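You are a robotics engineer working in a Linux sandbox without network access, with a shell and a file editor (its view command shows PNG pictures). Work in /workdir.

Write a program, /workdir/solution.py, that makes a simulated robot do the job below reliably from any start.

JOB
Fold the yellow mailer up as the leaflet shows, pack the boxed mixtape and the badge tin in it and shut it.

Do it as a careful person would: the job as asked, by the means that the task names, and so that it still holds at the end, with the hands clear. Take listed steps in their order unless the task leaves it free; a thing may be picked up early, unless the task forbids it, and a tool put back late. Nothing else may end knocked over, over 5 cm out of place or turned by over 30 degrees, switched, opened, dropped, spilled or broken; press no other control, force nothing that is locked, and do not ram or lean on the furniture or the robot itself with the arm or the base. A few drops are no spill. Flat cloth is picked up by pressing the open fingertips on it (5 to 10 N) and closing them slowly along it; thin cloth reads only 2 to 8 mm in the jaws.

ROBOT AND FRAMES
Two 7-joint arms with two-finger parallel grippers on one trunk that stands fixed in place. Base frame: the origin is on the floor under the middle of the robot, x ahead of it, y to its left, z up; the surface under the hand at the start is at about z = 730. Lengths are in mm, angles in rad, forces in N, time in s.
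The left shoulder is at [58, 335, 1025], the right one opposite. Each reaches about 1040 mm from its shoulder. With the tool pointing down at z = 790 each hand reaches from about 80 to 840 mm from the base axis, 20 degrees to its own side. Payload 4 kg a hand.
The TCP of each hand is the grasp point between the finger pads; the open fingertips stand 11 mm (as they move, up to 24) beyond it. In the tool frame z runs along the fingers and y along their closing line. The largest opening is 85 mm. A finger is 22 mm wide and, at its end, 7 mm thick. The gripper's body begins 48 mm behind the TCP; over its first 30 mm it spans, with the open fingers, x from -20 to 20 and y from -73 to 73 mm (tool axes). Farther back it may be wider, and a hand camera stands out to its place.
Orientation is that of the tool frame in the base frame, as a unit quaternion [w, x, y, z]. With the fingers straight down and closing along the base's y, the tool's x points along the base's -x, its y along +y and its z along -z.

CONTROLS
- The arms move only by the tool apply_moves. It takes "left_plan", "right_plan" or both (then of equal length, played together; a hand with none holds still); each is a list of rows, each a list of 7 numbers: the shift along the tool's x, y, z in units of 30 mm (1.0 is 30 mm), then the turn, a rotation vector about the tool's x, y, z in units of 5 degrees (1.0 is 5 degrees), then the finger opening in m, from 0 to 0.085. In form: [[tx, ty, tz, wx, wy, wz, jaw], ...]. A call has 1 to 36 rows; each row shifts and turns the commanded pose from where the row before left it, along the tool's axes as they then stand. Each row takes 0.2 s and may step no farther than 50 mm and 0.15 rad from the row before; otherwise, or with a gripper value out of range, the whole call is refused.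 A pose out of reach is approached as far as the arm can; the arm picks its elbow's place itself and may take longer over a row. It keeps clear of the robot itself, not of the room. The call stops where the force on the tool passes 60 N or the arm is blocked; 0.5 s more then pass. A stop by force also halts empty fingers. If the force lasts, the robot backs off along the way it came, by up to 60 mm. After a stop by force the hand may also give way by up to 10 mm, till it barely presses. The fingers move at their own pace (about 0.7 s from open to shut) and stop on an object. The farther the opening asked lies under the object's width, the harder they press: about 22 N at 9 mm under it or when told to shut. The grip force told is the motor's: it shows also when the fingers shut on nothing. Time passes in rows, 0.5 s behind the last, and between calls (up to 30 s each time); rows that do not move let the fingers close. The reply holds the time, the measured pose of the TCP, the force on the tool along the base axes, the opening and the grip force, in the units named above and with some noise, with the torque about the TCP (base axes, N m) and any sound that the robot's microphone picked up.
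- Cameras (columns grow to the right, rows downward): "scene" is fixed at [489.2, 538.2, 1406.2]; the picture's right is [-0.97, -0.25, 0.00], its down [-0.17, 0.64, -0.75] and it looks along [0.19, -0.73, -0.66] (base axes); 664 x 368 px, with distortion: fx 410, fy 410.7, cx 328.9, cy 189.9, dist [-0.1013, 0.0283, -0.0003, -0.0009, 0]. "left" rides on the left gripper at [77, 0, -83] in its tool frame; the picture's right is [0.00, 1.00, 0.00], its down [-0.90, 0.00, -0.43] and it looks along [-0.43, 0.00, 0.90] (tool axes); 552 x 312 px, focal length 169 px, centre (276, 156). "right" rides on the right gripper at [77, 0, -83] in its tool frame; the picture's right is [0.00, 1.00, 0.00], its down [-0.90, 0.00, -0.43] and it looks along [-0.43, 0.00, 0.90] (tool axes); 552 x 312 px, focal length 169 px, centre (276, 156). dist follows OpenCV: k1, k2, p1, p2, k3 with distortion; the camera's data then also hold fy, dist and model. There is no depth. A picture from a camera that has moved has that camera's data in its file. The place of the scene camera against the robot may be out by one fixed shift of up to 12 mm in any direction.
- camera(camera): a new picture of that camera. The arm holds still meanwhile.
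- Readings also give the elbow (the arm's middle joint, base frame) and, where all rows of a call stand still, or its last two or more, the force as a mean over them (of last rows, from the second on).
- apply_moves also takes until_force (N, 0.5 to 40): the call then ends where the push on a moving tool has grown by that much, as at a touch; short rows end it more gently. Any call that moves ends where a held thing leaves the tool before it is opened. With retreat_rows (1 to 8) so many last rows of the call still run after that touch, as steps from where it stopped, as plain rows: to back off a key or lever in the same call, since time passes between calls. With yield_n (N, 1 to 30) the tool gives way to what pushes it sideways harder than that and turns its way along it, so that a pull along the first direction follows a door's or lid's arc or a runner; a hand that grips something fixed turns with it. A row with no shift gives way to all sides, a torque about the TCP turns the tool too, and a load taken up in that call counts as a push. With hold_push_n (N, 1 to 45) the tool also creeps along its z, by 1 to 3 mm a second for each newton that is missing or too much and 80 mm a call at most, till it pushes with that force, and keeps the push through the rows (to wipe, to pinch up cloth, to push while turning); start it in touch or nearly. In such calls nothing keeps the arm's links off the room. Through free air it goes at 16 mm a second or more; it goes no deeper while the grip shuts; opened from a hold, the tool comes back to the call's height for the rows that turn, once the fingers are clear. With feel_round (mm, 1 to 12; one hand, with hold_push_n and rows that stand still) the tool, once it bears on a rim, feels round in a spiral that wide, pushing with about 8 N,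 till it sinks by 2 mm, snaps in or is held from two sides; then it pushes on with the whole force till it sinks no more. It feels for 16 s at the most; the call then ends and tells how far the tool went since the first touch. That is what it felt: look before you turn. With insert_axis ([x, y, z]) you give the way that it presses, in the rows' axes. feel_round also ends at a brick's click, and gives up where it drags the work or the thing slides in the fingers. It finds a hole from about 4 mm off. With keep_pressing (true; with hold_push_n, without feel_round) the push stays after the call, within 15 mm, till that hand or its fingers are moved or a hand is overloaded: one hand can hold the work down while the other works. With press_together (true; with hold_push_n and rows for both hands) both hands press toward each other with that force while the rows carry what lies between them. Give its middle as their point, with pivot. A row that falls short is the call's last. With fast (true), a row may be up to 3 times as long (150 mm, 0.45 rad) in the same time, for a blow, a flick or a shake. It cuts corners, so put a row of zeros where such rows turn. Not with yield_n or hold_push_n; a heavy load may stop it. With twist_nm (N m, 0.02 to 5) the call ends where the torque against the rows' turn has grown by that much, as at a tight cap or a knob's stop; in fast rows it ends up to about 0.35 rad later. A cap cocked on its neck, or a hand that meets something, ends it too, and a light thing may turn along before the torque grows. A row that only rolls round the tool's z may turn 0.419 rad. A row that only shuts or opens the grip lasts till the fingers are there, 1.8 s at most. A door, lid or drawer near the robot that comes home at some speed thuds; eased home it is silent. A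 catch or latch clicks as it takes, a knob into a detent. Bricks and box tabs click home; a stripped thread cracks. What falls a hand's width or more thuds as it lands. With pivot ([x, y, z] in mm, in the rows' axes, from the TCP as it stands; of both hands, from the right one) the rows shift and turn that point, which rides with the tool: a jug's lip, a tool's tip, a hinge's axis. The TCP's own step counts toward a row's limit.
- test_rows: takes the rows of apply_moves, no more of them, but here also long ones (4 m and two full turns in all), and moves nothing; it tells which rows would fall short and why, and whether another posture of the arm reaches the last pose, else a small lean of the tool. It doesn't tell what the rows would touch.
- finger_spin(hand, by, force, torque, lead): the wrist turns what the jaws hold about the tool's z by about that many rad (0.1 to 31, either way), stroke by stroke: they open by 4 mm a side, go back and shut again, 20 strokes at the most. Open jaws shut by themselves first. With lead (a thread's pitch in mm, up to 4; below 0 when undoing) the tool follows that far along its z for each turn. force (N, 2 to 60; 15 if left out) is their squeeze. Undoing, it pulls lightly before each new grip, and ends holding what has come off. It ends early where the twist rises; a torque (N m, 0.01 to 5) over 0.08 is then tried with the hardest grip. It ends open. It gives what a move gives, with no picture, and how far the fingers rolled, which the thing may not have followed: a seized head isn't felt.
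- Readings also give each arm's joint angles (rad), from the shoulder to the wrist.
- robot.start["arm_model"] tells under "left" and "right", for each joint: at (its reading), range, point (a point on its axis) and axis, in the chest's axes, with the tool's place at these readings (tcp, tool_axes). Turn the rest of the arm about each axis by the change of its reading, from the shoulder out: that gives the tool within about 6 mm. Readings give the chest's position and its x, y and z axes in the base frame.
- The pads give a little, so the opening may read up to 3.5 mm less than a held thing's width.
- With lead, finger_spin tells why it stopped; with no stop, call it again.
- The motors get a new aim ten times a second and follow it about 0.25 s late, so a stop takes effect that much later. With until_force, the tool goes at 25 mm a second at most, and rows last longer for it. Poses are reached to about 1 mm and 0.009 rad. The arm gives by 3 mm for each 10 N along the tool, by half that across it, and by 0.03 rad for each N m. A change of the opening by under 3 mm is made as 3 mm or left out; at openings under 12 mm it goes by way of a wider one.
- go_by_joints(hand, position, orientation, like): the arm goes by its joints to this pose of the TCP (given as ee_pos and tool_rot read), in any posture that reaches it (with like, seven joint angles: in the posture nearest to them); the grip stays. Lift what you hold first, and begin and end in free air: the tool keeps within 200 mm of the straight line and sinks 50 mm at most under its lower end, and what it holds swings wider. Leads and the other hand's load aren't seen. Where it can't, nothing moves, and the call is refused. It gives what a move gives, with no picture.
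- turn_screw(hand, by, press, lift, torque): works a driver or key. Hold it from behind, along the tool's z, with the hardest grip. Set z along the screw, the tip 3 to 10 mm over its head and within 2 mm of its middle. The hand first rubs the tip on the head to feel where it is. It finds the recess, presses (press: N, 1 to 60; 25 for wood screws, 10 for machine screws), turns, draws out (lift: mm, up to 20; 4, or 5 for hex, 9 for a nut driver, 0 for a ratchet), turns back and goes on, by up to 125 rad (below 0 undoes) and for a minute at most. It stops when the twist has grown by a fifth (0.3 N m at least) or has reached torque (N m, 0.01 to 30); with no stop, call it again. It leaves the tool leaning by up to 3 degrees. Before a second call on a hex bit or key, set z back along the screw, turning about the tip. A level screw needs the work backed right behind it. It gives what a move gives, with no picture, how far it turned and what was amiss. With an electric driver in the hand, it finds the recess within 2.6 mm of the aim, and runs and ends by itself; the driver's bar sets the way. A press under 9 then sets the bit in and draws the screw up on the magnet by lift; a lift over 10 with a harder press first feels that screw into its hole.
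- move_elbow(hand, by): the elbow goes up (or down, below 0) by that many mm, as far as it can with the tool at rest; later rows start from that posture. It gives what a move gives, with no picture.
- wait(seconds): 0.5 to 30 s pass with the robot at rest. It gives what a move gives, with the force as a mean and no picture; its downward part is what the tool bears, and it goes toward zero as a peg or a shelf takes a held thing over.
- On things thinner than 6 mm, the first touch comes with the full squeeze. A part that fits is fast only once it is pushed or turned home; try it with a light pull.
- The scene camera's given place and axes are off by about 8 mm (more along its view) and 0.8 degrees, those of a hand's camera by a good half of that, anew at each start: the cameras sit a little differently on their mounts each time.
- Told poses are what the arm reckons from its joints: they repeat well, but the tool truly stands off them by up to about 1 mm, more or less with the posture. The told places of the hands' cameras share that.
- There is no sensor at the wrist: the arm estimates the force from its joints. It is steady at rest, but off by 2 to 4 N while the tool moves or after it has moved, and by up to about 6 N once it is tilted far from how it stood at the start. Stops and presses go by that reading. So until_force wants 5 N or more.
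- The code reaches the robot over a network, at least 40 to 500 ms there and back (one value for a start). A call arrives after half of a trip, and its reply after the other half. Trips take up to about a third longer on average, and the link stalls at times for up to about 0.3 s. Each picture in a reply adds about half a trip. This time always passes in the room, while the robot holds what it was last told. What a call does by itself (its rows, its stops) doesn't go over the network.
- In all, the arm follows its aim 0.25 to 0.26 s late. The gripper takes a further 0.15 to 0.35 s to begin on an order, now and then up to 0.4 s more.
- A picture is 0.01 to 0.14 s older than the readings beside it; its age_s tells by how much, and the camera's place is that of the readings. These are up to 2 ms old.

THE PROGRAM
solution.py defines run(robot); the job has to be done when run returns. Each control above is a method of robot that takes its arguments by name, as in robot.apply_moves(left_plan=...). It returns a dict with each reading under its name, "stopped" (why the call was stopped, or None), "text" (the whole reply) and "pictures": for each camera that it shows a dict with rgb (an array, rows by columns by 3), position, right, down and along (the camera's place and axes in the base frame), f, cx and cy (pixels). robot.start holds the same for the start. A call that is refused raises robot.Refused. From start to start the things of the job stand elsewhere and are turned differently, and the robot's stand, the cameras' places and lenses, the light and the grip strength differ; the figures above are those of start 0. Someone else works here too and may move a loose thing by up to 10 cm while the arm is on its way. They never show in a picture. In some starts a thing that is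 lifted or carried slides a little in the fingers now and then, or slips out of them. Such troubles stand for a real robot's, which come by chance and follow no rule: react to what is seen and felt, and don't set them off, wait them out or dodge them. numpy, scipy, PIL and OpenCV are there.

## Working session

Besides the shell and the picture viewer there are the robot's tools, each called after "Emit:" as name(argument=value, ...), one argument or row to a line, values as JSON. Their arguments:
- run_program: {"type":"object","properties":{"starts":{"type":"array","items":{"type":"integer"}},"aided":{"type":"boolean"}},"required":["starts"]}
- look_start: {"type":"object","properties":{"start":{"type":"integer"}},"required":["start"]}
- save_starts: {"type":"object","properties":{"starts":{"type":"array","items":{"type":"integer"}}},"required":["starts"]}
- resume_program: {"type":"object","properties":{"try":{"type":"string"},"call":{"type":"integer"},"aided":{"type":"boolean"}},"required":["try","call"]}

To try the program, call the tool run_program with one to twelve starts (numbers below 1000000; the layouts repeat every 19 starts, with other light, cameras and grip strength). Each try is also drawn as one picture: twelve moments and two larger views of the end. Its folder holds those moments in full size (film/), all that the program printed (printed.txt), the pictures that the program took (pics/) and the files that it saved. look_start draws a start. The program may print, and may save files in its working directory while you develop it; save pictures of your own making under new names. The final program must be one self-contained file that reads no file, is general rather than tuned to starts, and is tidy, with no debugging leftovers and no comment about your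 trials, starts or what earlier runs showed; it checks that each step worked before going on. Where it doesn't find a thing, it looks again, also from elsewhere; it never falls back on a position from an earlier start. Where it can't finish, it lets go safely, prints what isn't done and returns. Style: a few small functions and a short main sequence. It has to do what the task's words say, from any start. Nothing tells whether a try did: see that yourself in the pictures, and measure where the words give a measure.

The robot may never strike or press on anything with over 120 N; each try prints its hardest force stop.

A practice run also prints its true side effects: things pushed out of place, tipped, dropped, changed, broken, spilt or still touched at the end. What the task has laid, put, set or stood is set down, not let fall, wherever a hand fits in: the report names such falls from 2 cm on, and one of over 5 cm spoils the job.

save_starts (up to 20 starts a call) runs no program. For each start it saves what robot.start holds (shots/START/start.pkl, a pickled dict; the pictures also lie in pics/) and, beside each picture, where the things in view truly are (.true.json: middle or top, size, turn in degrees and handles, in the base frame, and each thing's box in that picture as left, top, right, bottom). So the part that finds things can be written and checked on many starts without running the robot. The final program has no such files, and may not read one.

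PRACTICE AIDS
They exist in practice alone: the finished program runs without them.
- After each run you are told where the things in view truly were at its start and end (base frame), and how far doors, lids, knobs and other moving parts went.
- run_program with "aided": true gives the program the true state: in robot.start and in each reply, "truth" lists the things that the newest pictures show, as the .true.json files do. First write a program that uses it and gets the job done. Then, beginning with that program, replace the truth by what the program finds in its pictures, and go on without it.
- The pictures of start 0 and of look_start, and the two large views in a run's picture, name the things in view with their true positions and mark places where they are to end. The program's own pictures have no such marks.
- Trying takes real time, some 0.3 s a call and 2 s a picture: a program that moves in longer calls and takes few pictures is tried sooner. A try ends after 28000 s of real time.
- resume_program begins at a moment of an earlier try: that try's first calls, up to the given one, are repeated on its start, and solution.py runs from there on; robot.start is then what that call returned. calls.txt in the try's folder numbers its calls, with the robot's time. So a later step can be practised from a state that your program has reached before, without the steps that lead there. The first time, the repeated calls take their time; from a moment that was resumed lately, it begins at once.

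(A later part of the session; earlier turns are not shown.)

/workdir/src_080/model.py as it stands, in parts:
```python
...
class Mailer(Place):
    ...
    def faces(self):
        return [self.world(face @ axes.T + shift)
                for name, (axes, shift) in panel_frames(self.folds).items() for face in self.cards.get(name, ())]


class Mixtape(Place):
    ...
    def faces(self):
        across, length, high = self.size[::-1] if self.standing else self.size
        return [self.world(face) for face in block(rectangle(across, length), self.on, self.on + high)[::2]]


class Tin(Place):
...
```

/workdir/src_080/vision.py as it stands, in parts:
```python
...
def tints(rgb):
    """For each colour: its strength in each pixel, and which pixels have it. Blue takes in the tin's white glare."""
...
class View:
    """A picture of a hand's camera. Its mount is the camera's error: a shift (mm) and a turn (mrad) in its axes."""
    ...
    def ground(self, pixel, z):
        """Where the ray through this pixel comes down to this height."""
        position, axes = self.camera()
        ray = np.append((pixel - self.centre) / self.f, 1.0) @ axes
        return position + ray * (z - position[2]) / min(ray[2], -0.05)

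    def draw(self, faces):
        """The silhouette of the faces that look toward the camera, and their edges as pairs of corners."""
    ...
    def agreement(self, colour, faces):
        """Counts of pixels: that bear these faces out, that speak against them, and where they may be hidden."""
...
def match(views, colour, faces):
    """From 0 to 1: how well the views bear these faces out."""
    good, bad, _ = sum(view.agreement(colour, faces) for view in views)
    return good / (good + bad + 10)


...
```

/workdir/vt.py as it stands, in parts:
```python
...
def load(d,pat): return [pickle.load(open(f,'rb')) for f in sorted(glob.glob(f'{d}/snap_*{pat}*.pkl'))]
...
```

```bash
cd /workdir; cat src/vision.py src/pack.py
```

```text
# ---------------------------------------------------------------- seeing

def tints(rgb):
    """For each colour: its strength in each pixel, and which pixels have it. Blue takes in the tin's white glare."""
    r, g, b = cv2.GaussianBlur(np.asarray(rgb, np.float32), (0, 0), 0.6).transpose(2, 0, 1)
    least, most = np.min([r, g, b], 0), np.max([r, g, b], 0)
    strength = {'yellow': np.minimum(r, g) - b, 'pink': r - g, 'green': g - r, 'blue': b - np.maximum(r, g),
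                'black': least - most}
    limit = {'yellow': 0.34 * most + 7, 'pink': 0.3 * most + 6, 'green': 0.14 * most + 3, 'blue': 27 - 0.12 * b,
             'black': 0.1 * most - 26}
    hue = {'yellow': r > 0.8 * g, 'pink': b > 0.75 * g, 'green': g > 0.92 * b, 'blue': b > 0, 'black': most < 150}
    return {colour: (strength[colour], hue[colour] & (strength[colour] > limit[colour])) for colour in strength}


def sample(image, pixels):
    """The image's values at these pixels, 0 outside it."""
    pixels = np.asarray(pixels, np.float32)
    return cv2.remap(image.astype(np.float32), pixels[..., 0], pixels[..., 1], cv2.INTER_LINEAR)


class View:
    """A picture of a hand's camera. Its mount is the camera's error: a shift (mm) and a turn (mrad) in its axes."""

    def __init__(self, picture, mount):
        self.mount, self.f = mount, picture['f']
        self.position, self.centre = np.array(picture['position']), np.array([picture['cx'], picture['cy']]) - 0.5
        self.axes = np.array([picture['right'], picture['down'], picture['along']])
        self.tints = tints(picture['rgb'])

    def camera(self):
        axes = Rotation.from_rotvec(self.mount[3:] / 1000).as_matrix() @ self.axes
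        return self.position + self.mount[:3] @ self.axes, axes

    def project(self, points):
        position, axes = self.camera()
        local = (points - position) @ axes.T
        return self.centre + self.f * local[..., :2] / np.maximum(local[..., 2:], 10.0)

    def ground(self, pixel, z):
        """Where the ray through this pixel comes down to this height."""
        position, axes = self.camera()
        ray = np.append((pixel - self.centre) / self.f, 1.0) @ axes
        return position + ray * (z - position[2]) / min(ray[2], -0.05)

    def draw(self, faces):
        """The silhouette of the faces that look toward the camera, and their edges as pairs of corners."""
        pixels, first, edges = self.project(np.vstack(faces)).astype(np.float32), 0, []
        mask = np.zeros(self.tints['green'][1].shape, np.uint8)
        for face in faces:
            ring = np.arange(first, first + len(face))
            if cv2.contourArea(pixels[ring], oriented=True) < 0:
                cv2.fillConvexPoly(mask, np.round(pixels[ring] * 16).astype(np.int32), 1, shift=4)
                edges += zip(ring, np.roll(ring, 1))
            first += len(face)
        return mask, edges

    def outline(self, faces):
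        """Points along the silhouette, as weights on the faces' corners, and the outward normals there."""
        (mask, edges), pixels = self.draw(faces), self.project(np.vstack(faces))
        weights, normals = [np.zeros((0, len(pixels)))], [np.zeros((0, 2))]
        for i, j in edges:
            way = pixels[j] - pixels[i]
            n = min(int(np.linalg.norm(way) / 2.5), 200)
            if n:
                part = np.zeros((n, len(pixels)))
                part[:, j] = (np.arange(n) + 0.5) / n
                part[:, i] = 1 - part[:, j]
                weights.append(part)
                normals.append(np.tile([way[1], -way[0]] / np.linalg.norm(way), (n, 1)))
        weights, normals = np.vstack(weights), np.vstack(normals)
        if not len(weights):
            return weights, normals
        beyond = (weights @ pixels)[:, None] + normals[:, None] * np.array([[2.0], [3.5]])
        free = sample(1 - mask, beyond).min(1) > 0.9
        return weights[free], normals[free]

    def edge_offsets(self, colour, pixels, normals, reach):
        """How far along each normal the colour ends, NaN where it does not within reach."""
        strength, mask = self.tints[colour]
        offsets = np.arange(-reach - 2, reach + 2.1, 0.5)
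        lines = pixels[:, None] + normals[:, None] * offsets[:, None]
        level, inside = sample(strength, lines), sample(mask, lines)
        fall = level[:, :-4] - level[:, 4:]
        ends = (inside[:, :-8] > 0.5) & (inside[:, 8:] < 0.5)
        score = np.where(ends, fall[:, 2:-2], 0) / (1 + (offsets[4:-4] / reach) ** 2)
        best = score.argmax(1)
        a, b, c = (fall[np.arange(len(best)), best + k] for k in (1, 2, 3))
        peak = np.clip((a - c) / np.minimum(2 * (a - 2 * b + c), -1e-3), -1, 1)
        bleed = 0.0 if colour == 'black' else 0.4      # a bright colour looks a little larger than it is
        return np.where(score.max(1) > 5, offsets[4:-4][best] + 0.5 * peak - bleed, np.nan)

    def agreement(self, colour, faces):
        """Counts of pixels: that bear these faces out, that speak against them, and where they may be hidden."""
        model, seen = self.draw(faces)[0], self.tints[colour][1]
        near = cv2.connectedComponents((model | seen).astype(np.uint8))[1]
        stray = np.isin(near, np.unique(near[model > 0])) & (cv2.dilate(model, np.ones((3, 3))) == 0)
        missing, bare = ~seen & (cv2.erode(model, np.ones((3, 3))) > 0), self.tints['green'][1]
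        return np.array([np.sum(seen & (model > 0)), np.sum(stray | missing & bare), np.sum(missing & ~bare)])


def fit(sights, values, spreads, mounts=(), reaches=(10, 7, 5, 3, 3, 2, 2)):
    """Adjust values and mounts till in each sight (view, colour, shape) the outline lies on the colour's edge."""
    values = np.array(values, float)
    unknowns = [(values, i) for i in range(len(values))] + [(mount, i) for mount in mounts for i in range(6)]
    spreads = np.concatenate([spreads] + [[5, 5, 5, 8, 8, 8]] * len(mounts))
    moved = np.zeros(len(unknowns))

    def corner_pixels():
        corners = {shape: np.vstack(shape(values)) for shape in {shape for _, _, shape in sights}}
        return [view.project(corners[shape]) for view, _, shape in sights]
    for reach in reaches:
        before, slopes = corner_pixels(), []
        for array, i in unknowns:
            array[i] += 0.1
            slopes.append([(after - pixels) / 0.1 for after, pixels in zip(corner_pixels(), before)])
            array[i] -= 0.1
        rows, gaps = [np.zeros((0, len(unknowns)))], [[]]
        for k, (view, colour, shape) in enumerate(sights):
            weights, normals = view.outline(shape(values))
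            if len(weights):
                gap = view.edge_offsets(colour, weights @ before[k], normals, reach)
                found = ~np.isnan(gap)
                rows.append(np.transpose([np.sum(weights @ slope[k] * normals, 1) for slope in slopes])[found])
                gaps.append(gap[found])
        rows, gaps, step = np.vstack(rows), np.concatenate(gaps), np.zeros(len(unknowns))
        for _ in range(4):
            trusted = rows.T / (1 + ((gaps - rows @ step) / (0.3 * reach)) ** 2) ** 2
            step = np.linalg.solve(trusted @ rows + np.diag(spreads ** -2.0), trusted @ gaps - moved / spreads ** 2)
        moved += step
        for (array, i), change in zip(unknowns, step):
            array[i] += change
    return values


def match(views, colour, faces):
    """From 0 to 1: how well the views bear these faces out."""
    good, bad, _ = sum(view.agreement(colour, faces) for view in views)
    return good / (good + bad + 10)


def search(views, box, span, turns):
    """The pose round the mailer's present one at which it best covers the yellow."""
    shifts, faces = np.arange(-span, span + 1, 8.0), box.faces()
    grid = np.array([(x, y, 0) for x in shifts for y in shifts])
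    scores = np.zeros((len(turns), len(grid)))
    middles = box.local([face.mean(0) for face in faces])
    for view in views:
        yellow = view.tints['yellow'][1].astype(np.uint8)
        border = np.exp(-(cv2.distanceTransform(yellow, 2, 3) + cv2.distanceTransform(1 - yellow, 2, 3)) ** 2 / 32)
        rim = box.local(view.outline(faces)[0] @ np.vstack(faces))
        for k, by in enumerate(turns):
            turned = Place(*box.pose + (0, 0, by))
            for image, points in ((border, rim[::len(rim) // 80 + 1]), (yellow, middles)):
                if len(points):
                    scores[k] += sample(image, view.project(grid[:, None] + turned.world(points))).mean(1)
    k, i = np.unravel_index(scores.argmax(), scores.shape)
    return box.pose + (*grid[i][:2], turns[k])


def fit_mailer(views, pose, folds):
    """The mailer with these folds, fitted from this pose. Once it stands, its loose panels may lean a little."""
    play = {'front': 2, 'back': 2, 'lid': 2, 'tuck': 3}
    play.update({(name, s): by for name, by in (('wing', 4), ('front ear', 10), ('back ear', 10)) for s in HAND})
    loose = list(play) if folds.get('back') and not folds.get('lid') else []

    def mailer(values):
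        return Mailer(*values[:3], {**folds, **dict(zip(loose, values[3:]))})

    def shape(values):
        return mailer(values).faces()
    return mailer(fit([(view, 'yellow', shape) for view in views], [*pose, *(folds.get(name, 0) for name in loose)],
                      [30, 30, 10, *map(play.get, loose)]))


def measure_mailer(views, box, made):
    """The mailer as the views show it, or None. A fold just made may have sprung back by any amount."""
    def support(name, angle):
        faces = Mailer(*seen.pose, {**seen.folds, name: angle}).faces()
        return sum(view.agreement('yellow', faces) for view in views) @ (0, -1, -0.5)
    for span in (0, 128):
        folds = {**box.folds, **made}
        pose = search(views, Mailer(*box.pose, folds), span, np.arange(-40, 41, 5)) if span else box.pose
        seen = fit_mailer(views, pose, folds)
        for name, angle in made.items():
            other = max(np.arange(angle - 30, -41, -10), key=lambda a: support(name, a))
            if support(name, other) > support(name, seen.folds[name]) + 120:
                folds[name] = other
                seen = fit_mailer(views, seen.pose, folds)
        if match(views, 'yellow', seen.faces()) > 0.93:
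            return Mailer(*seen.pose, folds)
    return None


def guess_things(view, kind, on):
    """The thing in each of its postures, set on each patch of its colour. Glare may cut a patch in two."""
    mask = view.tints[kind.colour][1].astype(np.uint8)
    masks = [cv2.morphologyEx(mask, cv2.MORPH_CLOSE, np.ones((size, size))) for size in (3, 25)]
    blobs = [blob for each in masks for blob in cv2.findContours(each, cv2.RETR_EXTERNAL, cv2.CHAIN_APPROX_SIMPLE)[0]]
    for x, y, wide, high in {cv2.boundingRect(blob) for blob in blobs if cv2.contourArea(blob) > 25}:
        spot = view.ground(np.array([x + wide / 2, y + high / 2]) - 0.5, TABLE + 10)
        if 400 < spot[0] < 1000 and abs(spot[1]) < 540:
            for yaw, standing in kind.postures:
                thing = kind(*spot[:2], yaw, standing, on)
                for _ in range(2):
                    pixels = view.project(np.vstack(thing.faces()))
                    thing.move_to(*thing.pose + spot - view.ground((pixels.min(0) + pixels.max(0)) / 2, TABLE + 10))
                yield thing


def measure_thing(views, kind, expected=None, on=0.0, least=0.85):
    """The mixtape or the tin as the views show it, or None."""
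    guesses = [thing for view in views for thing in guess_things(view, kind, on)] + [expected] * bool(expected)

    def score(thing):
        return match(views, kind.colour, thing.faces())

    def fitted(thing):
        def shape(values):
            return kind(*values, thing.standing, on).faces()
        pose = fit([(view, kind.colour, shape) for view in views], thing.pose, [10, 10, 10], reaches=(6, 4, 3, 2, 2))
        return kind(*pose, thing.standing, on)
    best = max(map(fitted, sorted(guesses, key=score)[-5:]), key=score, default=None)
    return best if best and score(best) > least else None


def table_edge(views):
    """A place on the table's front edge, straight ahead of the robot, its x pointing into the table."""
    xs, ys = np.arange(380.0, 600.0), np.arange(-400.0, 401.0, 8)
    points = []
    for view in views:
        pixels = view.project(np.array([[(x, y, TABLE) for x in xs] for y in ys]))
        (strength, green), yellow = view.tints['green'], view.tints['yellow'][1]
        level, on, off = sample(strength, pixels), sample(green, pixels), sample(~green & ~yellow, pixels)
        rise = np.where((off[:, :-12] > 0.9) & (on[:, 12:] > 0.9), level[:, 8:-4] - level[:, 4:-8], 0)
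        points += [(xs[6 + line.argmax()], y) for line, y in zip(rise, ys) if line.max() > 4]
    if len(points) < 20:
        return None
    x, y = np.transpose(points)
    near = np.abs(x - np.median(x)) < 15
    for limit in (8, 4, 3):
        slope, edge = np.polyfit(y[near], x[near], 1)
        near = np.abs(x - edge - slope * y) < limit
    return Place(edge, 0, -np.degrees(slope))


# ---------------------------------------------------------------- the things to pack

def within_reach(side, goal):
    wrist = goal[0] - 309 * goal[1][:, 2]
    return np.linalg.norm(wrist - (58, 335 * side, 1025)) < 705


def approach(arms, thing, hover, heights):
    """Come down toward a thing, looking at it from each height. False if it is no longer as and where it was."""
    side = thing.side
    for height in heights:
        arms.travel({side: [hover(height)]})
        seen = measure_thing([arms.view(side)], type(thing), thing, thing.on)
        if not seen or seen.standing != thing.standing or np.linalg.norm(seen.origin - thing.origin) > 12:
            return False
        thing.move_to(*seen.pose[:2], thing.yaw + (seen.yaw - thing.yaw + 90) % 180 - 90)
    return True


def close_on(arms, side, grip, width, lift):
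    """Go to the grip with open fingers, shut them and lift. False if they meet something or hold nothing."""
    if arms.move({side: [grip(85)]}, step=5, until_force=8):
        arms.move({side: [grip(85)] + [grip(0)] * 5})
        arms.loaded.add(side)
        if abs(arms.width(side) - width) < 5 and carry(arms, side, [arms.shifted(side, lift * UP)]):
            return True
    let_go(arms, side)
    return False


def carry(arms, side, path, step=30.0):
    """Move with a thing in the hand. False if it has slipped out."""
    width = arms.width(side)
    if not arms.move({side: path}, step=step, carrying=True) or arms.width(side) < width - 8:
        arms.loaded.discard(side)
    return side in arms.loaded


def let_go(arms, side):
    arms.move({side: [arms.shifted(side, 0, 85)] * 2})
    arms.loaded.discard(side)


def lay_down(arms, tape, spot):
    """Take the upright mixtape by its faces, lean it far over at this spot and let it sink flat with one finger."""
    def leaning(place, tilt, jaw, lift=0.0, back=0.0):
        x, z = polar(8.5, tilt) + polar(44 + back, 90 + tilt)
        return *place.tip((x - 8.5, 0, z + lift), aim(ahead=tilt, spin=90), 17)[:2], jaw
    tilt = next((t for t in range(0, 40, 3) if within_reach(1, leaning(tape, t, 0))), 39)
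    arms.travel({1: [leaning(tape, tilt, 85, back=130)]})
    if (approach(arms, tape, lambda back: leaning(tape, tilt, 85, back=back), (90, 42))
            and close_on(arms, 1, lambda jaw: leaning(tape, tilt, jaw), 17, 18)):
        foot = Place(*spot.pose + (42, 0, 0))
        if carry(arms, 1, [leaning(foot, 20, 0, 18), leaning(foot, 58, 0, 10)]):
            arms.move({1: [leaning(foot, 58, 0)]}, step=5, carrying=True, until_force=6)
            arms.move({1: [leaning(foot, 58, 36)] * 3 + [leaning(foot, 58, 36, -2, 45)]}, step=10)
            arms.loaded.discard(1)
            arms.travel({1: [leaning(foot, 58, 85, 40, 60), spot.tip((0, 0, 120), inward(1, 0), 85)]})
            tape.move_to(*spot.pose)
        else:
            let_go(arms, 1)


def drag(arms, thing, spot):
    """Press the shut fingertips on a lying thing and draw it over the table to this spot."""
    side, way = thing.side, thing.origin - spot.origin
    axes = inward(side, 35, np.clip(np.degrees(np.arctan2(way[0], -side * way[1])), 0, 90))

    def over(place, height, back=0.0, jaw=0.0):
        return Place(*place.origin[:2]).tip((thing.size[2] + height) * UP - back * axes[:, 2], axes, jaw, FAR)
    if approach(arms, thing, lambda back: over(thing, 10, back, 85), (120, 45)):
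        arms.travel({side: [over(thing, 10, 45)] * 3 + [over(thing, 10)]})
        if not arms.move({side: [over(thing, -12)]}, step=5, until_force=5):
            arms.move({side: [over(thing, -4), over(spot, -4)]}, step=15)
            thing.move_to(*spot.origin[:2], thing.yaw)
        arms.travel({side: [arms.shifted(side, 40 * UP)]})


def flat_grip(thing, jaw, height=0.0):
    """The goal that holds a lying thing across its width, by the upper part of its edges."""
    return *thing.tip((0, 0, thing.size[2] - 10 + height), inward(thing.side, 0), thing.size[0])[:2], jaw


def can_grip(box, thing):
    """Whether a lying thing is within reach, and far enough from the mailer for the hand and its camera."""
    x, y, _ = box.local(thing.origin)
    return within_reach(thing.side, flat_grip(thing, 0, 30)) and (x > 155 or thing.side * y > 240)


def take_flat(arms, thing):
    if thing.yaw > 60:
        thing.move_to(*thing.pose - (0, 0, 180))
    return (approach(arms, thing, lambda height: flat_grip(thing, 85, height), (90, 24))
            and close_on(arms, thing.side, lambda jaw: flat_grip(thing, jaw), thing.size[0], 15))


def set_aside(arms, thing, spot):
    """See to it that a thing lies flat and out of the way of the folding. Gives it as it then lies."""
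    for _ in range(7):
        if thing.standing:
            lay_down(arms, thing, spot)
        elif thing.side * thing.origin[1] - thing.size[1] / 2 > blend(thing.origin[0], 620, 660, 240, 185):
            return thing
        else:
            drag(arms, thing, spot)
        thing = find(arms, type(thing), thing)
    raise Trouble(f'could not set the {thing.name} aside')


def over_tray(box, thing, x, y, z, lean, jaw=0.0):
    """The goal that holds a lying thing at this point of the mailer, the hand leaning away from the lid."""
    return *box.tip((x, y, z), aim(ahead=lean, spin=90 * thing.side), thing.size[0])[:2], jaw


def lower(arms, side, goal):
    """Lower what the hand holds toward the goal till it touches. False if that is too early, or it has slipped out."""
    width = arms.width(side)
    arms.move({side: [goal]}, step=5, carrying=True, until_force=8)
    return arms.width(side) > width - 8 and arms.pose(side)[0][2] < goal[0][2] + 12


def release(arms, thing):
    arms.move({thing.side: [arms.shifted(thing.side, 0, thing.size[0] + 6)] * 4})
    arms.loaded.discard(thing.side)
    arms.rise(thing.side, 130)


def put_in(arms, box, thing):
    """Carry the held thing over the side wall and set it down in the mailer, or beside it if it will not go in."""
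    side, (lowered, left, _) = thing.side, thing.berth
    path = [over_tray(box, thing, *way) for way in (
        (min(box.local(thing.origin)[0], 150), 300 * side, 27, 9), (3, 300 * side, 27, 9), (-13, 230 * side, 79, 13),
        (-13, lowered, 79, 13), (-3.5, lowered, 70, 9), (-1.5, lowered, 57, 9))]
    set_down = carry(arms, side, path) and lower(arms, side, over_tray(box, thing, 4.5, lowered, 18, 9))
    if set_down:
        carry(arms, side, [arms.shifted(side, (left - lowered) * box.axes[:, 1])], step=5)
    elif arms.width(side) > thing.size[0] - 8 and carry(arms, side, path[:0:-1]):
        lower(arms, side, over_tray(box, thing, 3, 300 * side, 14, 9))
    release(arms, thing)
    return set_down


def nudge(arms, box, thing, berth):
    """Feel for a thing that has slipped. If it leans on the side wall push it off, else draw it to its berth."""
    side, way, axes = thing.side, 1 if within(box, thing) else -1, aim(ahead=12)
    here = Place(*thing.pose[:2], np.clip(thing.yaw, box.yaw - 20, box.yaw + 20))

    def on(place, z):
        return place.tip((4, 0, z), axes, 0.4 * thing.size[1])
    arms.travel({side: [on(here, 150), on(here, 85)]})
    if not arms.move({side: [on(here, 10)]}, step=5, until_force=5):
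        z = arms.tips(side)[2] - TABLE
        if z > 35:
            arms.move({side: [on(here, 100)] + [box.tip((-5, side * (100 + way * out), high), axes)
                                                for out, high in ((65, 100), (65, 60), (-35, 60))]}, step=12)
        elif way > 0:
            arms.move({side: [on(here, z - 3), on(berth, z - 3)]}, step=5)
    arms.rise(side, 130)


def set_down_again(arms, box, thing):
    """Take up a thing that has slipped into the mailer and set it down, then right the lid that the hand bent back."""
    side, width = thing.side, thing.size[0]

    def around(z, lean, x=None, jaw=width + 5):
        at_x, at_y, _ = box.local(thing.origin)
        return over_tray(box, thing, at_x if x is None else x, at_y, z, lean, jaw)
    if not approach(arms, thing, lambda z: around(z, 9, -0.1 * z), (110, 75)):
        return False
    arms.move({side: [around(65, 6, 3), around(45, 2, 3), around(32, 2)]}, step=10)
    arms.move({side: [around(3, 2)]}, step=5, until_force=20)
    arms.move({side: [arms.shifted(side, 0, width - 10)] * 5})
    arms.loaded.add(side)
    set_down = (abs(arms.width(side) - width) < 4 and carry(arms, side, [around(24, 2, jaw=0)], step=5)
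                and lower(arms, side, over_tray(box, thing, 2, thing.berth[1], 12, 2)))
    release(arms, thing)
    arms.travel({side: [box.tip((x, 0, z), inward(side, 0), 70) for x, z in (
        (-20, 220), (66, 220), (66, 145), (0, 145), (0, 145), (54, 145), (54, 220))]})
    return set_down


def look_in(arms, box, berth, play):
    """Whether the thing lies at its berth, and where it is. A second look from elsewhere rules out glare."""
    kind, views = type(berth), []
    for x, y in ((-25, 110), (-45, 50)):
        arms.travel({kind.side: [over_tray(box, kind, x, y * kind.side, 170, 13, 85)]})
        views.append(arms.view(kind.side))
        thing = measure_thing(views[-1:], kind, berth, CARD)
        if thing and not thing.standing and thing.lies_at(berth.pose, play):
            return True, thing
    return False, measure_thing(views, kind, berth, CARD, least=0.5)


def seat(arms, box, kind, set_down):
    """See to it that the thing lies at its berth and has been set down there. False if it is outside the mailer."""
    for _ in range(7):
        inspect(arms, box, [kind.side])
        berth = kind(*box.world((2, kind.berth[1], 0))[:2], box.yaw, on=CARD)
        seated, thing = look_in(arms, box, berth, (9 if set_down else 4, kind.berth[2], 6))
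        if seated and set_down or not thing or not within(box, thing, (70, 158)):
            break
        if seated:
            set_down = set_down_again(arms, box, thing)
        else:
            nudge(arms, box, thing, berth)
    return seated


def within(box, thing, span=(52, 100)):
    return np.all(np.abs(box.local(thing.origin)[:2]) < span)


def pack(arms, box, thing, spot):
    """One hand holds the tray while the other sets the thing in it."""
    side, kind = thing.side, type(thing)
    hold_wall(arms, box, -side)
    inspect(arms, box, [side])
    for _ in range(8):
        thing = find(arms, kind, thing)
        if within(box, thing):
            break
        if thing.standing:
            lay_down(arms, thing, spot)
        elif not can_grip(box, thing):
            drag(arms, thing, spot)
        elif take_flat(arms, thing) and seat(arms, box, kind, put_in(arms, box, thing)):
            leave_wall(arms, box, -side)
            inspect(arms, box, HAND)
            return
    raise Trouble(f'could not pack the {kind.name}')
```

```bash
cd /workdir; ls runs/080_start315 runs/080_start315/film runs/080_start316/pics; sed -n 92,104p runs/080_start315/calls.txt | cut -c1-400; cat lg.sh; cat src/dev.py
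```

```text
runs/080_start315:
calls.txt
film
film.png
log.txt
pics
printed.txt
snap_004_l_survey-run.pkl
snap_005_r_survey-run.pkl
snap_007_l_survey-run.pkl
snap_008_r_survey-run.pkl
snap_010_l_survey-run.pkl
snap_011_r_survey-run.pkl
snap_014_l_approach-lay_down.pkl
snap_016_l_approach-lay_down.pkl
snap_026_l_find-set_aside.pkl
snap_028_l_slide_blank-fold_back_wall.pkl
snap_029_r_slide_blank-fold_back_wall.pkl
snap_034_l_inspect-slide_blank.pkl
snap_035_r_inspect-slide_blank.pkl
snap_046_l_inspect-fold_back_wall.pkl
snap_056_r_inspect-fold_front_wall.pkl
snap_062_r_inspect-fold_ears.pkl
snap_066_r_inspect-straighten_walls.pkl
snap_078_r_inspect-fold_side_wall.pkl
snap_084_l_inspect-fold_tray.pkl
snap_090_l_inspect-fold_ears.pkl
solution.py
states.txt

runs/080_start315/film:
00_0s.png
01_18s.png
02_31s.png
03_49s.png
04_60s.png
05_79s.png
06_95s.png
07_125s.png
08_142s.png
09_172s.png
10_201s.png
11_229s.png

runs/080_start316/pics:
000_left.json
000_left.png
000_right.json
000_right.png
000_scene.json
000_scene.png
005_left.json
005_left.png
006_right.json
006_right.png
009_left.json
009_left.png
010_right.json
010_right.png
012_left.json
012_left.png
013_right.json
013_right.png
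017_left.json
017_left.png
019_left.json
019_left.png
032_left.json
032_left.png
92 195.7 s apply_moves
93 201.5 s apply_moves
94 203.3 s apply_moves
95 204.9 s apply_moves
96 208.8 s apply_moves
97 211.6 s apply_moves
98 213.5 s apply_moves
99 214.3 s apply_moves
100 215.2 s apply_moves
101 216.4 s apply_moves
102 218.5 s apply_moves
103 219.8 s apply_moves
104 222.4 s apply_moves
#!/bin/bash
# lg.sh run from to
awk -v a=$2 -v b=$3 '$1>=a && $1<=b' runs/$1/log.txt | sed -e 's/stopped in row \([0-9]*\) ([a-z]* hand): the force on the tool changed.*/TOUCH r\1/' -e 's/np.int64//g' -e 's/  */ /g' -e 's/<[a-z_]*//' | cut -c1-200


import pickle,sys
np.set_printoptions(precision=1, suppress=True, linewidth=200)
KNOWN={'stopped','text','time','chest position','chest axes','truth','pictures','arm_model','taken'}|{h+'_'+k for h in('left','right') for k in ('ee_pos','tool_rot','force','ft_torque','grip_width','grip_force','joint angles','elbow')}
_call=Arms.call; NC=[0]; SEEN={}; AR=[None]; LOG=open('log.txt','w')
def log(*x): print(*x,file=LOG,flush=True)
def who():
    f=sys._getframe(2); out=[]
    while f and len(out)<2:
        if f.f_code.co_name not in('move','travel','call','_dcall','view','press','rise','attempt','carry') and f.f_code.co_name[0]!='<': out.append(f.f_code.co_name)
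        f=f.f_back
    return '<'.join(out)
def _dcall(self,control,**o):
    AR[0]=self; r=_call(self,control,**o); NC[0]+=1; w=who()
    odd=[(k,v) for k,v in r.items() if k not in KNOWN and not any(x in k for x in ('joints allow','mean force','so far','still pressing','stopped in'))]
    if control=='camera':
        T={x['name']:x for x in r.get('truth') or []}; SEEN.update(T); SEEN['now']=T; c=o['camera']; s=1 if c=='left' else -1
        pickle.dump(dict(r['pictures'][c],truth=r.get('truth'),side=s,tag=w,width=self.width(s),pose=self.pose(s),mount=self.mounts[s].copy()),open('snap_%03d_%s_%s.pkl'%(NC[0],c[0],w.replace('<','-')),'wb'))
    else: log(NC[0],'%.0fs'%r['time'],w,*[f"{HAND[s][0]} z{self.tips(s)[2]-730:.0f} w{self.width(s):.1f} F{np.round(r[HAND[s]+'_force']).astype(int)}" for s in HAND],r.get('stopped') or '',str(odd)[:200] if odd else '')
    return r
Arms.call=_dcall
def short(k): return k[14:].replace('left ','L').replace('right ','R').replace(' wall','').replace('front ear','Fe').replace('back ear','Be').replace('lid wing','wing')
def tplace(a=None):
    T=SEEN['now'] if a is None else {x['name']:x for x in a.state['truth']}; m=T['yellow mailer']; c=np.array(m['centre']); yaw=m['yaw']+90
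    if yaw>90: yaw-=180
    piv={'right outer wall':(0,-103.2),'left outer wall':(0,103.2),'front wall':(-52.5,0),'back wall':(52.5,0)}
    A=[(0,0)];B=[c[:2]]
    for k,v in piv.items():
        if 'yellow mailer '+k in T: A.append(v); B.append(T['yellow mailer '+k]['pivot'][:2])
    A=np.array(A,float);B=np.array(B,float); a0=A-A.mean(0); b0=B-B.mean(0)
    w=3000.; r=np.radians(yaw)
    th=np.arctan2((a0[:,0]*b0[:,1]-a0[:,1]*b0[:,0]).sum()+w*np.sin(r),(a0*b0).sum()+w*np.cos(r))
    o=B.mean(0)-turn(UP,np.degrees(th))[:2,:2]@A.mean(0)
    return Place(o[0],o[1],np.degrees(th))
_mm,_mt=measure_mailer,measure_thing; LAST={}
def measure_mailer(views,box,made):
    r=_mm(views,box,made); T=SEEN.get('now',{}); ch={short(k):round(v['now']) for k,v in sorted(T.items()) if 'now' in v and abs(v['now']-LAST.get(k,0))>2.5}
    LAST.update({k:v['now'] for k,v in T.items() if short(k) in ch})
    log(NC[0],'  BOX',who(),r and r.pose,r and 'moved %s m%.3f'%(r.pose-box.pose,match(views,'yellow',r.faces())),r and 'yellow mailer' in T and 'err %s'%(r.pose-tplace().pose),r and {k:r.folds[k] for k in made if r.folds[k]!=made[k]} or '',ch or '')
    return r
def measure_thing(views,kind,expected=None,on=0.0,least=0.85):
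    r=_mt(views,kind,expected,on,least); t=next((v for k,v in SEEN.get('now',{}).items() if kind.name in k),None)
    log(NC[0],'  THING',who(),kind.name,r and (r.pose,r.standing,'%.2f'%match(views,kind.colour,r.faces())),t and ('true',t['centre'],(t['yaw']+180)%180-90,t.get('tilt')))
    return r
def frames():
    f=sys._getframe(); d={}
    while f:
        if f.f_code.co_name=='run': d=f.f_locals
        f=f.f_back
    return d
STATES={}
_mv=Arms.move
def _dump(self):
    d=frames(); b,e=d.get('box'),d.get('edge')
    STATES[NC[0]]=dict(goal={s:(g[0].tolist(),g[1].tolist(),float(g[2])) for s,g in self.goal.items()},mounts={s:m.tolist() for s,m in self.mounts.items()},loaded=list(self.loaded),
        box=b and (b.pose.tolist(),{k:float(v) for k,v in b.folds.items()}),edge=e and e.pose.tolist())
    open('states.txt','a').write('%d %r\n'%(NC[0],STATES[NC[0]]))
_c2=Arms.call
def call(self,control,**o):
    _dump(self); return _c2(self,control,**o)
Arms.call=call
def restore(robot,st):
    a=Arms(robot); a.mounts={s:np.array(m) for s,m in st['mounts'].items()}; a.loaded=set(st['loaded'])
    a.goal={s:(np.array(g[0]),np.array(g[1]),g[2]) for s,g in st['goal'].items()} if st.get('goal') else {s:(*a.pose(s),0.0) for s in HAND}
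    return a,Mailer(*st['box'][0],st['box'][1]),Place(*st['edge'])
def peek(a,s,tag=''):
    a.view(s); T=SEEN['now']; log('   PEEK',tag,{short(k):round(v['now']) for k,v in sorted(T.items()) if 'now' in v},'yellow mailer' in T and tplace().pose)
```

```bash
cd /workdir; python - <<'E'
from PIL import Image
import glob
fs=['005_left','006_right','009_left','010_right','012_left','013_right']
ims=[Image.open(f'runs/080_start316/pics/{f}.png').convert('RGB') for f in fs]
W,H=ims[0].size
m=Image.new('RGB',(W*2,H*3))
for i,im in enumerate(ims): m.paste(im,((i%2)*W,(i//2)*H))
m.save('mont.png')
E
./lg.sh 080_start316 0 12; ./lg.sh 080_start315 66 78; ./lg.sh 080_start220 92 102
```

```text
1 2s survey l z310 w85.1 F[-1 -1 1] r z259 w85.1 F[0 0 0] 
2 16s survey l z309 w85.1 F[-2 -1 2] r z310 w85.1 F[-1 -2 -1] 
3 17s survey l z297 w0.0 F[-2 -1 2] r z297 w0.0 F[ 0 0 -2] 
6 21s survey l z236 w56.4 F[2 0 0] r z236 w56.1 F[ 1 -2 0] 
9 23s survey l z205 w0.0 F[2 0 1] r z205 w0.0 F[ 0 -2 -2] 
11 THING run mixtape (array([787.5, 154.3, -6.2]), True, '1.00') ('true', [788.0, 155.0, 764.0], -4.0, 90)
12 30s lay_down l z186 w85.1 F[-1 0 0] r z205 w0.0 F[-1 -1 -2] 
66 BOX inspect [512.8 -4. -0.9] moved [-1.1 0.6 -0.3] m0.994 err [-0.6 0.8 0.1] {'back': 87, 'front': 90, 'Lwing': -2}
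67 134s raise_side l z7 w0.0 F[-1 -1 31] r z-19 w0.0 F[-1 0 1] 
68 136s raise_side l z7 w0.0 F[-1 -1 31] r z81 w0.0 F[-1 -1 2] 
69 142s roll_wall l z7 w0.0 F[ 0 -1 32] r z17 w9.7 F[-1 -3 10] 
70 144s latch_wall l z7 w0.0 F[-1 -1 32] r z17 w22.1 F[0 0 1] 
71 145s latch_wall l z7 w0.0 F[-1 -1 32] r z30 w22.1 F[0 0 1] 
72 149s latch_wall l z7 w0.0 F[ 0 -1 32] r z17 w9.7 F[-2 -5 18] [('heard', 'click, click')]
73 152s latch_wall l z7 w0.0 F[-1 -1 32] r z63 w23.7 F[-1 0 1] 
74 154s latch_wall l z7 w0.0 F[ 0 -2 31] r z53 w0.0 F[-9 -4 35] 
75 155s latch_wall l z7 w0.0 F[-1 -1 32] r z62 w0.0 F[-1 -1 0] 
76 156s fold_side_wall l z7 w0.0 F[-1 -1 32] r z80 w0.0 F[-1 0 0] 
77 159s inspect l z7 w0.0 F[-1 -1 32] r z205 w0.0 F[0 2 0] 
78 BOX inspect [514. -4.9 -0.8] moved [ 1.2 -0.8 0. ] m0.995 err [0.4 0.2 0.1] {'Rinner': 86}
92 197s draw_flap_out l z15 w0.0 F[ 1 -1 -1] r z4 w0.0 F[-3 -2 29] 
93 199s draw_flap_out l z7 w0.0 F[ 7 -1 1] r z4 w0.0 F[-6 0 30] 
94 200s draw_flap_out l z47 w0.0 F[ 0 -2 -2] r z4 w0.0 F[-6 0 29] 
95 202s inspect l z204 w0.0 F[2 1 0] r z4 w0.0 F[-6 0 30] 
96 BOX inspect [514.4 -3. 0.4] moved [-3.6 1.6 2.5] m0.996 err [ 1.8 -1. -0.5] 
97 204s raise_side l z-19 w0.0 F[-1 -1 0] r z4 w0.0 F[-6 0 29] 
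98 206s raise_side l z81 w0.0 F[ 0 0 -1] r z4 w0.0 F[-5 1 29] 
99 212s roll_wall l z16 w9.2 F[-2 4 8] r z4 w0.0 F[-4 2 28] 
100 214s latch_wall l z17 w21.9 F[1 0 0] r z4 w0.0 F[-5 2 28] 
101 216s latch_wall l z30 w21.9 F[ 0 -1 -2] r z4 w0.0 F[-4 2 28] 
102 219s latch_wall l z18 w9.7 F[-2 6 18] r z4 w0.0 F[-5 1 30] [('heard', 'click, click')]
```

View /workdir/mont.png

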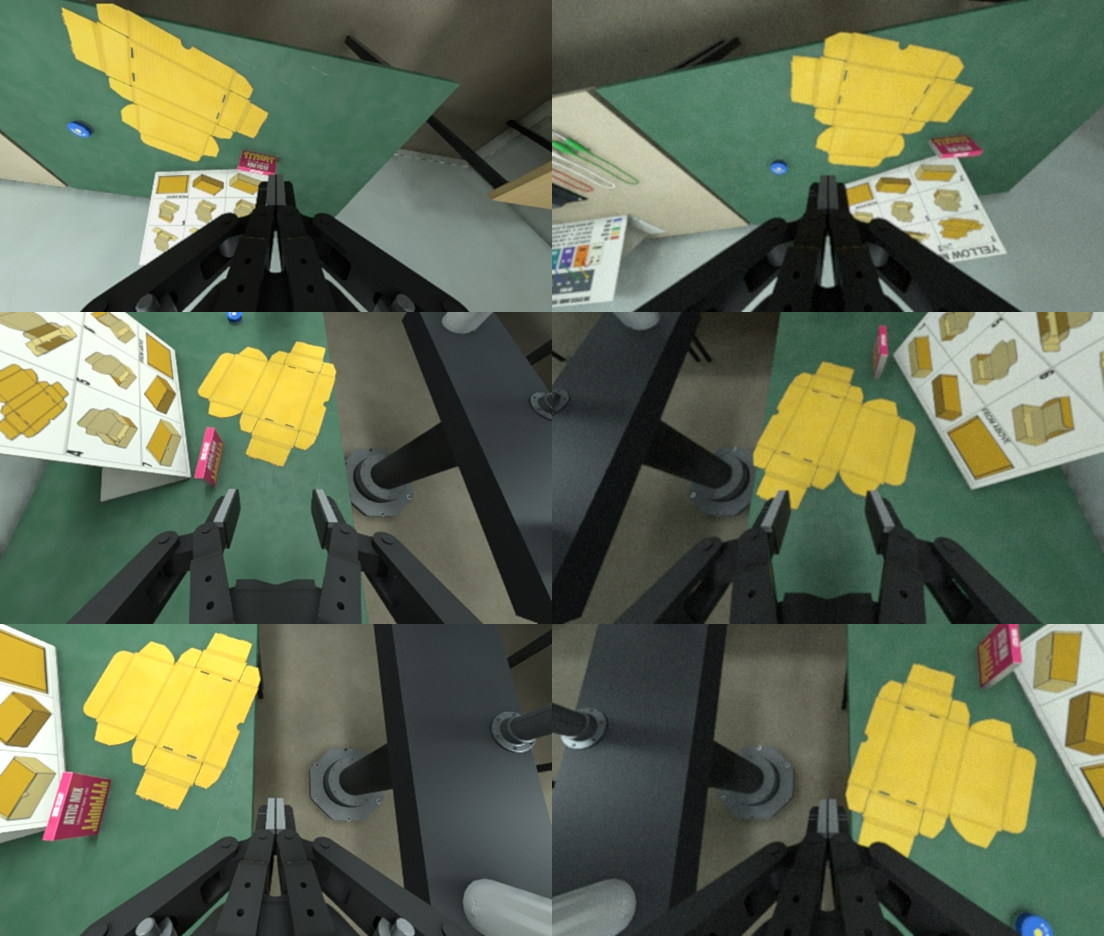

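```bash
cd /workdir; cat mk.sh; head -30 vt.py; cat > w1.py <<'E'
import pickle,glob,sys,numpy as np
src=''.join(open(f'src/{f}.py').read() for f in 'motion model vision look fold pack main'.split())
exec(src)
run=sys.argv[1]
fs=sorted(glob.glob(f'runs/{run}/snap_*survey*'))
P=[pickle.load(open(f,'rb')) for f in fs]
later=sorted(glob.glob(f'runs/{run}/snap_*'))
st=[eval(l.split(' ',1)[1]) for l in open(f'runs/{run}/states.txt')][14]
mounts={s:np.array(m) for s,m in st['mounts'].items()}
views=[View(p,mounts[p['side']]) for p in P]
t=[x for p in P for x in p['truth'] if 'tin' in x['name']][0]
print(t['centre'])
for c in (t['centre'][:2],(971.8,61.5)):
    th=Tin(*c); print(c,[v.agreement('blue',th.faces()).tolist() for v in views],match(views,'blue',th.faces()))
ims=[np.where(v.tints['blue'][1][...,None],[255,0,0],p['rgb']).astype(np.uint8) for v,p in zip(views,P)]
cv2.imwrite('mont.png',np.vstack([np.hstack(ims[i:i+2]) for i in (0,2,4)])[...,::-1])
E
python w1.py 080_start316
```

```text
#!/bin/bash
# ./mk.sh final | ./mk.sh [tN.py]
cd /workdir; S="src/motion.py src/model.py src/vision.py src/look.py src/fold.py src/pack.py src/main.py"
if [ "$1" = final ]; then cat $S > solution.py; else cat $S src/dev.py "$@" > solution.py; fi
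import glob,pickle,sys,time
from solution import *
np.set_printoptions(precision=2,suppress=True,linewidth=170)
def load(d,pat): return [pickle.load(open(f,'rb')) for f in sorted(glob.glob(f'{d}/snap_*{pat}*.pkl'))]
def tp(p):
    class A: state={'truth':p['truth']}
    M=tplace(A); return np.array([*M.origin[:2],M.yaw])
def over(p,v,solids,colour='yellow',k=3,pad=25):
    im=cv2.resize(np.array(p['rgb'])[:,:,::-1],None,fx=k,fy=k,interpolation=cv2.INTER_CUBIC); w,n=v.outline(solids); P=w@v.project(np.vstack(solids))
    g=v.edge_offsets(colour,P,n,2) if len(P) else []
    for q,e in zip(P,g): cv2.circle(im,tuple(np.round((q+.5)*k-.5).astype(int)),1,(0,0,255) if np.isnan(e) else (255,0,0),-1)
    if not len(P): return im
    lo=np.maximum(P.min(0)-pad,0).astype(int)*k; hi=(P.max(0)+pad).astype(int)*k
    return im[lo[1]:hi[1],lo[0]:hi[0]]
def tile(ims,cols,S=480):
    T=[]
    for im in ims:
        s=S/max(im.shape[:2]); im=cv2.resize(im,None,fx=s,fy=s,interpolation=cv2.INTER_AREA); t=np.zeros((S,S,3),np.uint8); t[:im.shape[0],:im.shape[1]]=im[:S,:S]; T.append(t)
    while len(T)%cols: T.append(0*T[0])
    cv2.imwrite('v/a.png',np.vstack([np.hstack(T[i:i+cols]) for i in range(0,len(T),cols)]))
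flat=lambda v: Mailer(*v).faces()
def toolframe(p):
    ax=np.array([p['right'],p['down'],p['along']]); a=np.arctan2(0.43,0.90); C=np.array([[0,1,0],[-np.cos(a),0,-np.sin(a)],[-np.sin(a),0,np.cos(a)]])
    R=ax.T@C; return np.array(p['position'])-R@[77,0,-83],R
def calib(d):
    mounts={s:np.zeros(6) for s in HAND}; P=load(d,'survey'); V=[View(p,mounts[p['side']]) for p in P]
    F=[(View(p,mounts[p['side']]),'black',lambda v,S=finger_pads(*toolframe(p),p['width']): S) for p in P+load(d,'over_flat') if p['width']>40]
    if F: fit(F,[],[],list(mounts.values()),reaches=(12,8,5))
    g=search(V[:2],Mailer(610,0),240,np.arange(-60,61,5.)); Y=[(w,'yellow',flat) for w in V]
    v=fit(Y,g,[50,50,20],reaches=(10,7,5)); v=fit(Y+F,v,[50,50,20],list(mounts.values()),reaches=(7,5,3,3,2,2))
[786.0, -362.0, 740.0]
[786.0, -362.0] [[198, 34, 5], [154, 12, 0], [91, 23, 4], [0, 0, 620], [0, 0, 0], [444, 140, 44]] 0.8019891500904159
(971.8, 61.5) [[0, 0, 50], [0, 0, 52], [0, 0, 230], [0, 0, 173], [167, 11, 205], [0, 0, 348]] 0.8882978723404256
```

View /workdir/mont.png

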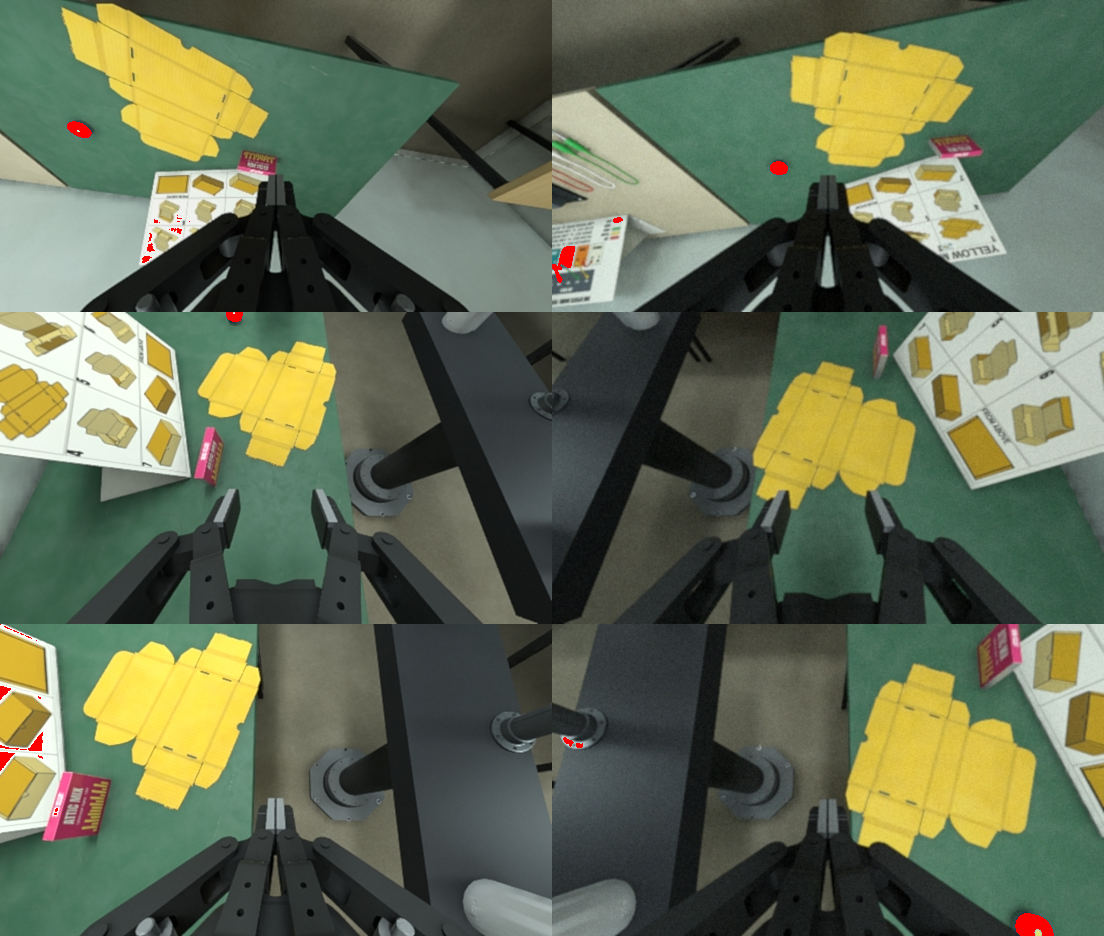

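```bash
cd /workdir; ls runs | awk -F_ '{print $1}' | sort | uniq -c | tail -32 | tr '\n' ' '; cat > w2.py <<'E'
import pickle,glob,sys,numpy as np
from multiprocessing import Pool
src=''.join(open(f'src/{f}.py').read() for f in 'motion model vision look fold pack main'.split())
exec(src)
def one(f):
    p=pickle.load(open(f,'rb'))
    if not p.get('truth') or 'mount' not in p: return None
    t=[x for x in p['truth'] if 'tin' in x['name']]
    v=View(p,p['mount']); st,mask=v.tints['blue']
    n,lab,stats,_=cv2.connectedComponentsWithStats(mask.astype(np.uint8))
    model=np.zeros_like(mask,np.uint8)
    if t and (t[0].get('tilt') or 0)<10:
        c=t[0]['centre']; model=v.draw(Tin(c[0],c[1],on=c[2]-740).faces())[0]
    out=[]
    for i in range(1,n):
        if stats[i,4]>25:
            m=lab==i; true=(m&(model>0)).sum()>0.3*m.sum()
            g=v.ground(np.array(np.nonzero(m)[::-1]).mean(1),740)
            if true or (400<g[0]<1000 and abs(g[1])<540):
                out.append((f,true,int(m.sum()),np.percentile(st[m],[50,80,95]).round().tolist(),g[:2].round().tolist(),bool(t)))
    return out
fs=[f for r in ('065','066','07?','080') for f in glob.glob(f'runs/{r}_*/snap_*') if any(k in f for k in('survey','find','approach','look_in'))]
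print(len(fs))
with Pool(8) as P: R=[x for o in P.map(one,fs,8) if o for x in o]
pickle.dump(R,open('w2.pkl','wb'))
T=np.array([x[3] for x in R if x[1]]); F=np.array([x[3] for x in R if not x[1]])
print(len(T),np.percentile(T,[0,1,5,50],axis=0)); print(len(F),np.percentile(F,[50,80,90,95,99],axis=0))
for x in sorted([x for x in R if x[1]],key=lambda x:x[3][1])[:12]: print(x)
E
nproc; time python w2.py
```

```text
      1 049       1 050       8 051       1 052       8 053       1 054       8 055      10 056       9 057       2 058       1 059       1 060       1 061       1 062       1 063       6 064      12 065       1 066       1 067       1 068       1 069       1 070       1 071       1 072       1 073       1 074       1 075       1 076       1 077       1 078       1 079      12 080 2
448
218 [[ 0.    4.   17.  ]
 [ 0.   12.51 20.  ]
 [13.   21.85 30.  ]
 [52.   67.   74.  ]]
97 [[ 0.    0.    0.  ]
 [-0.   -0.   -0.  ]
 [ 0.    0.    1.  ]
 [ 1.    2.    2.2 ]
 [ 5.68  7.04  7.28]]
('runs/065_start303/snap_160_r_find-pack.pkl', np.True_, 586, [0.0, 4.0, 20.0], [671.0, -379.0], True)
('runs/065_start305/snap_008_r_survey-run.pkl', np.True_, 552, [0.0, 12.0, 20.0], [657.0, -260.0], True)
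('runs/080_start312/snap_147_r_find-pack.pkl', np.True_, 649, [0.0, 12.0, 27.0], [665.0, -336.0], True)
('runs/065_start302/snap_167_r_find-pack.pkl', np.True_, 66, [13.0, 15.0, 17.0], [638.0, -347.0], True)
('runs/065_start302/snap_169_r_approach-take_flat.pkl', np.True_, 26, [17.0, 18.0, 19.0], [645.0, -343.0], True)
('runs/065_start310/snap_159_r_find-pack.pkl', np.True_, 676, [0.0, 18.0, 39.0], [673.0, -377.0], True)
('runs/065_start310/snap_150_r_approach-drag.pkl', np.True_, 1003, [0.0, 18.0, 30.0], [688.0, -222.0], True)
('runs/065_start306/snap_160_r_find-pack.pkl', np.True_, 593, [1.0, 19.0, 27.0], [668.0, -381.0], True)
('runs/065_start302/snap_169_r_approach-take_flat.pkl', np.True_, 386, [19.0, 21.0, 22.0], [641.0, -372.0], True)
('runs/080_start321/snap_147_r_find-pack.pkl', np.True_, 562, [9.0, 21.0, 30.0], [642.0, -361.0], True)
('runs/080_start318/snap_152_r_find-pack.pkl', np.True_, 634, [10.0, 21.0, 35.0], [697.0, -425.0], True)
('runs/080_start314/snap_158_r_find-pack.pkl', np.True_, 320, [15.0, 22.0, 29.0], [671.0, -377.0], True)
real	0m5.530s
user	0m8.010s
sys	0m2.351s
```

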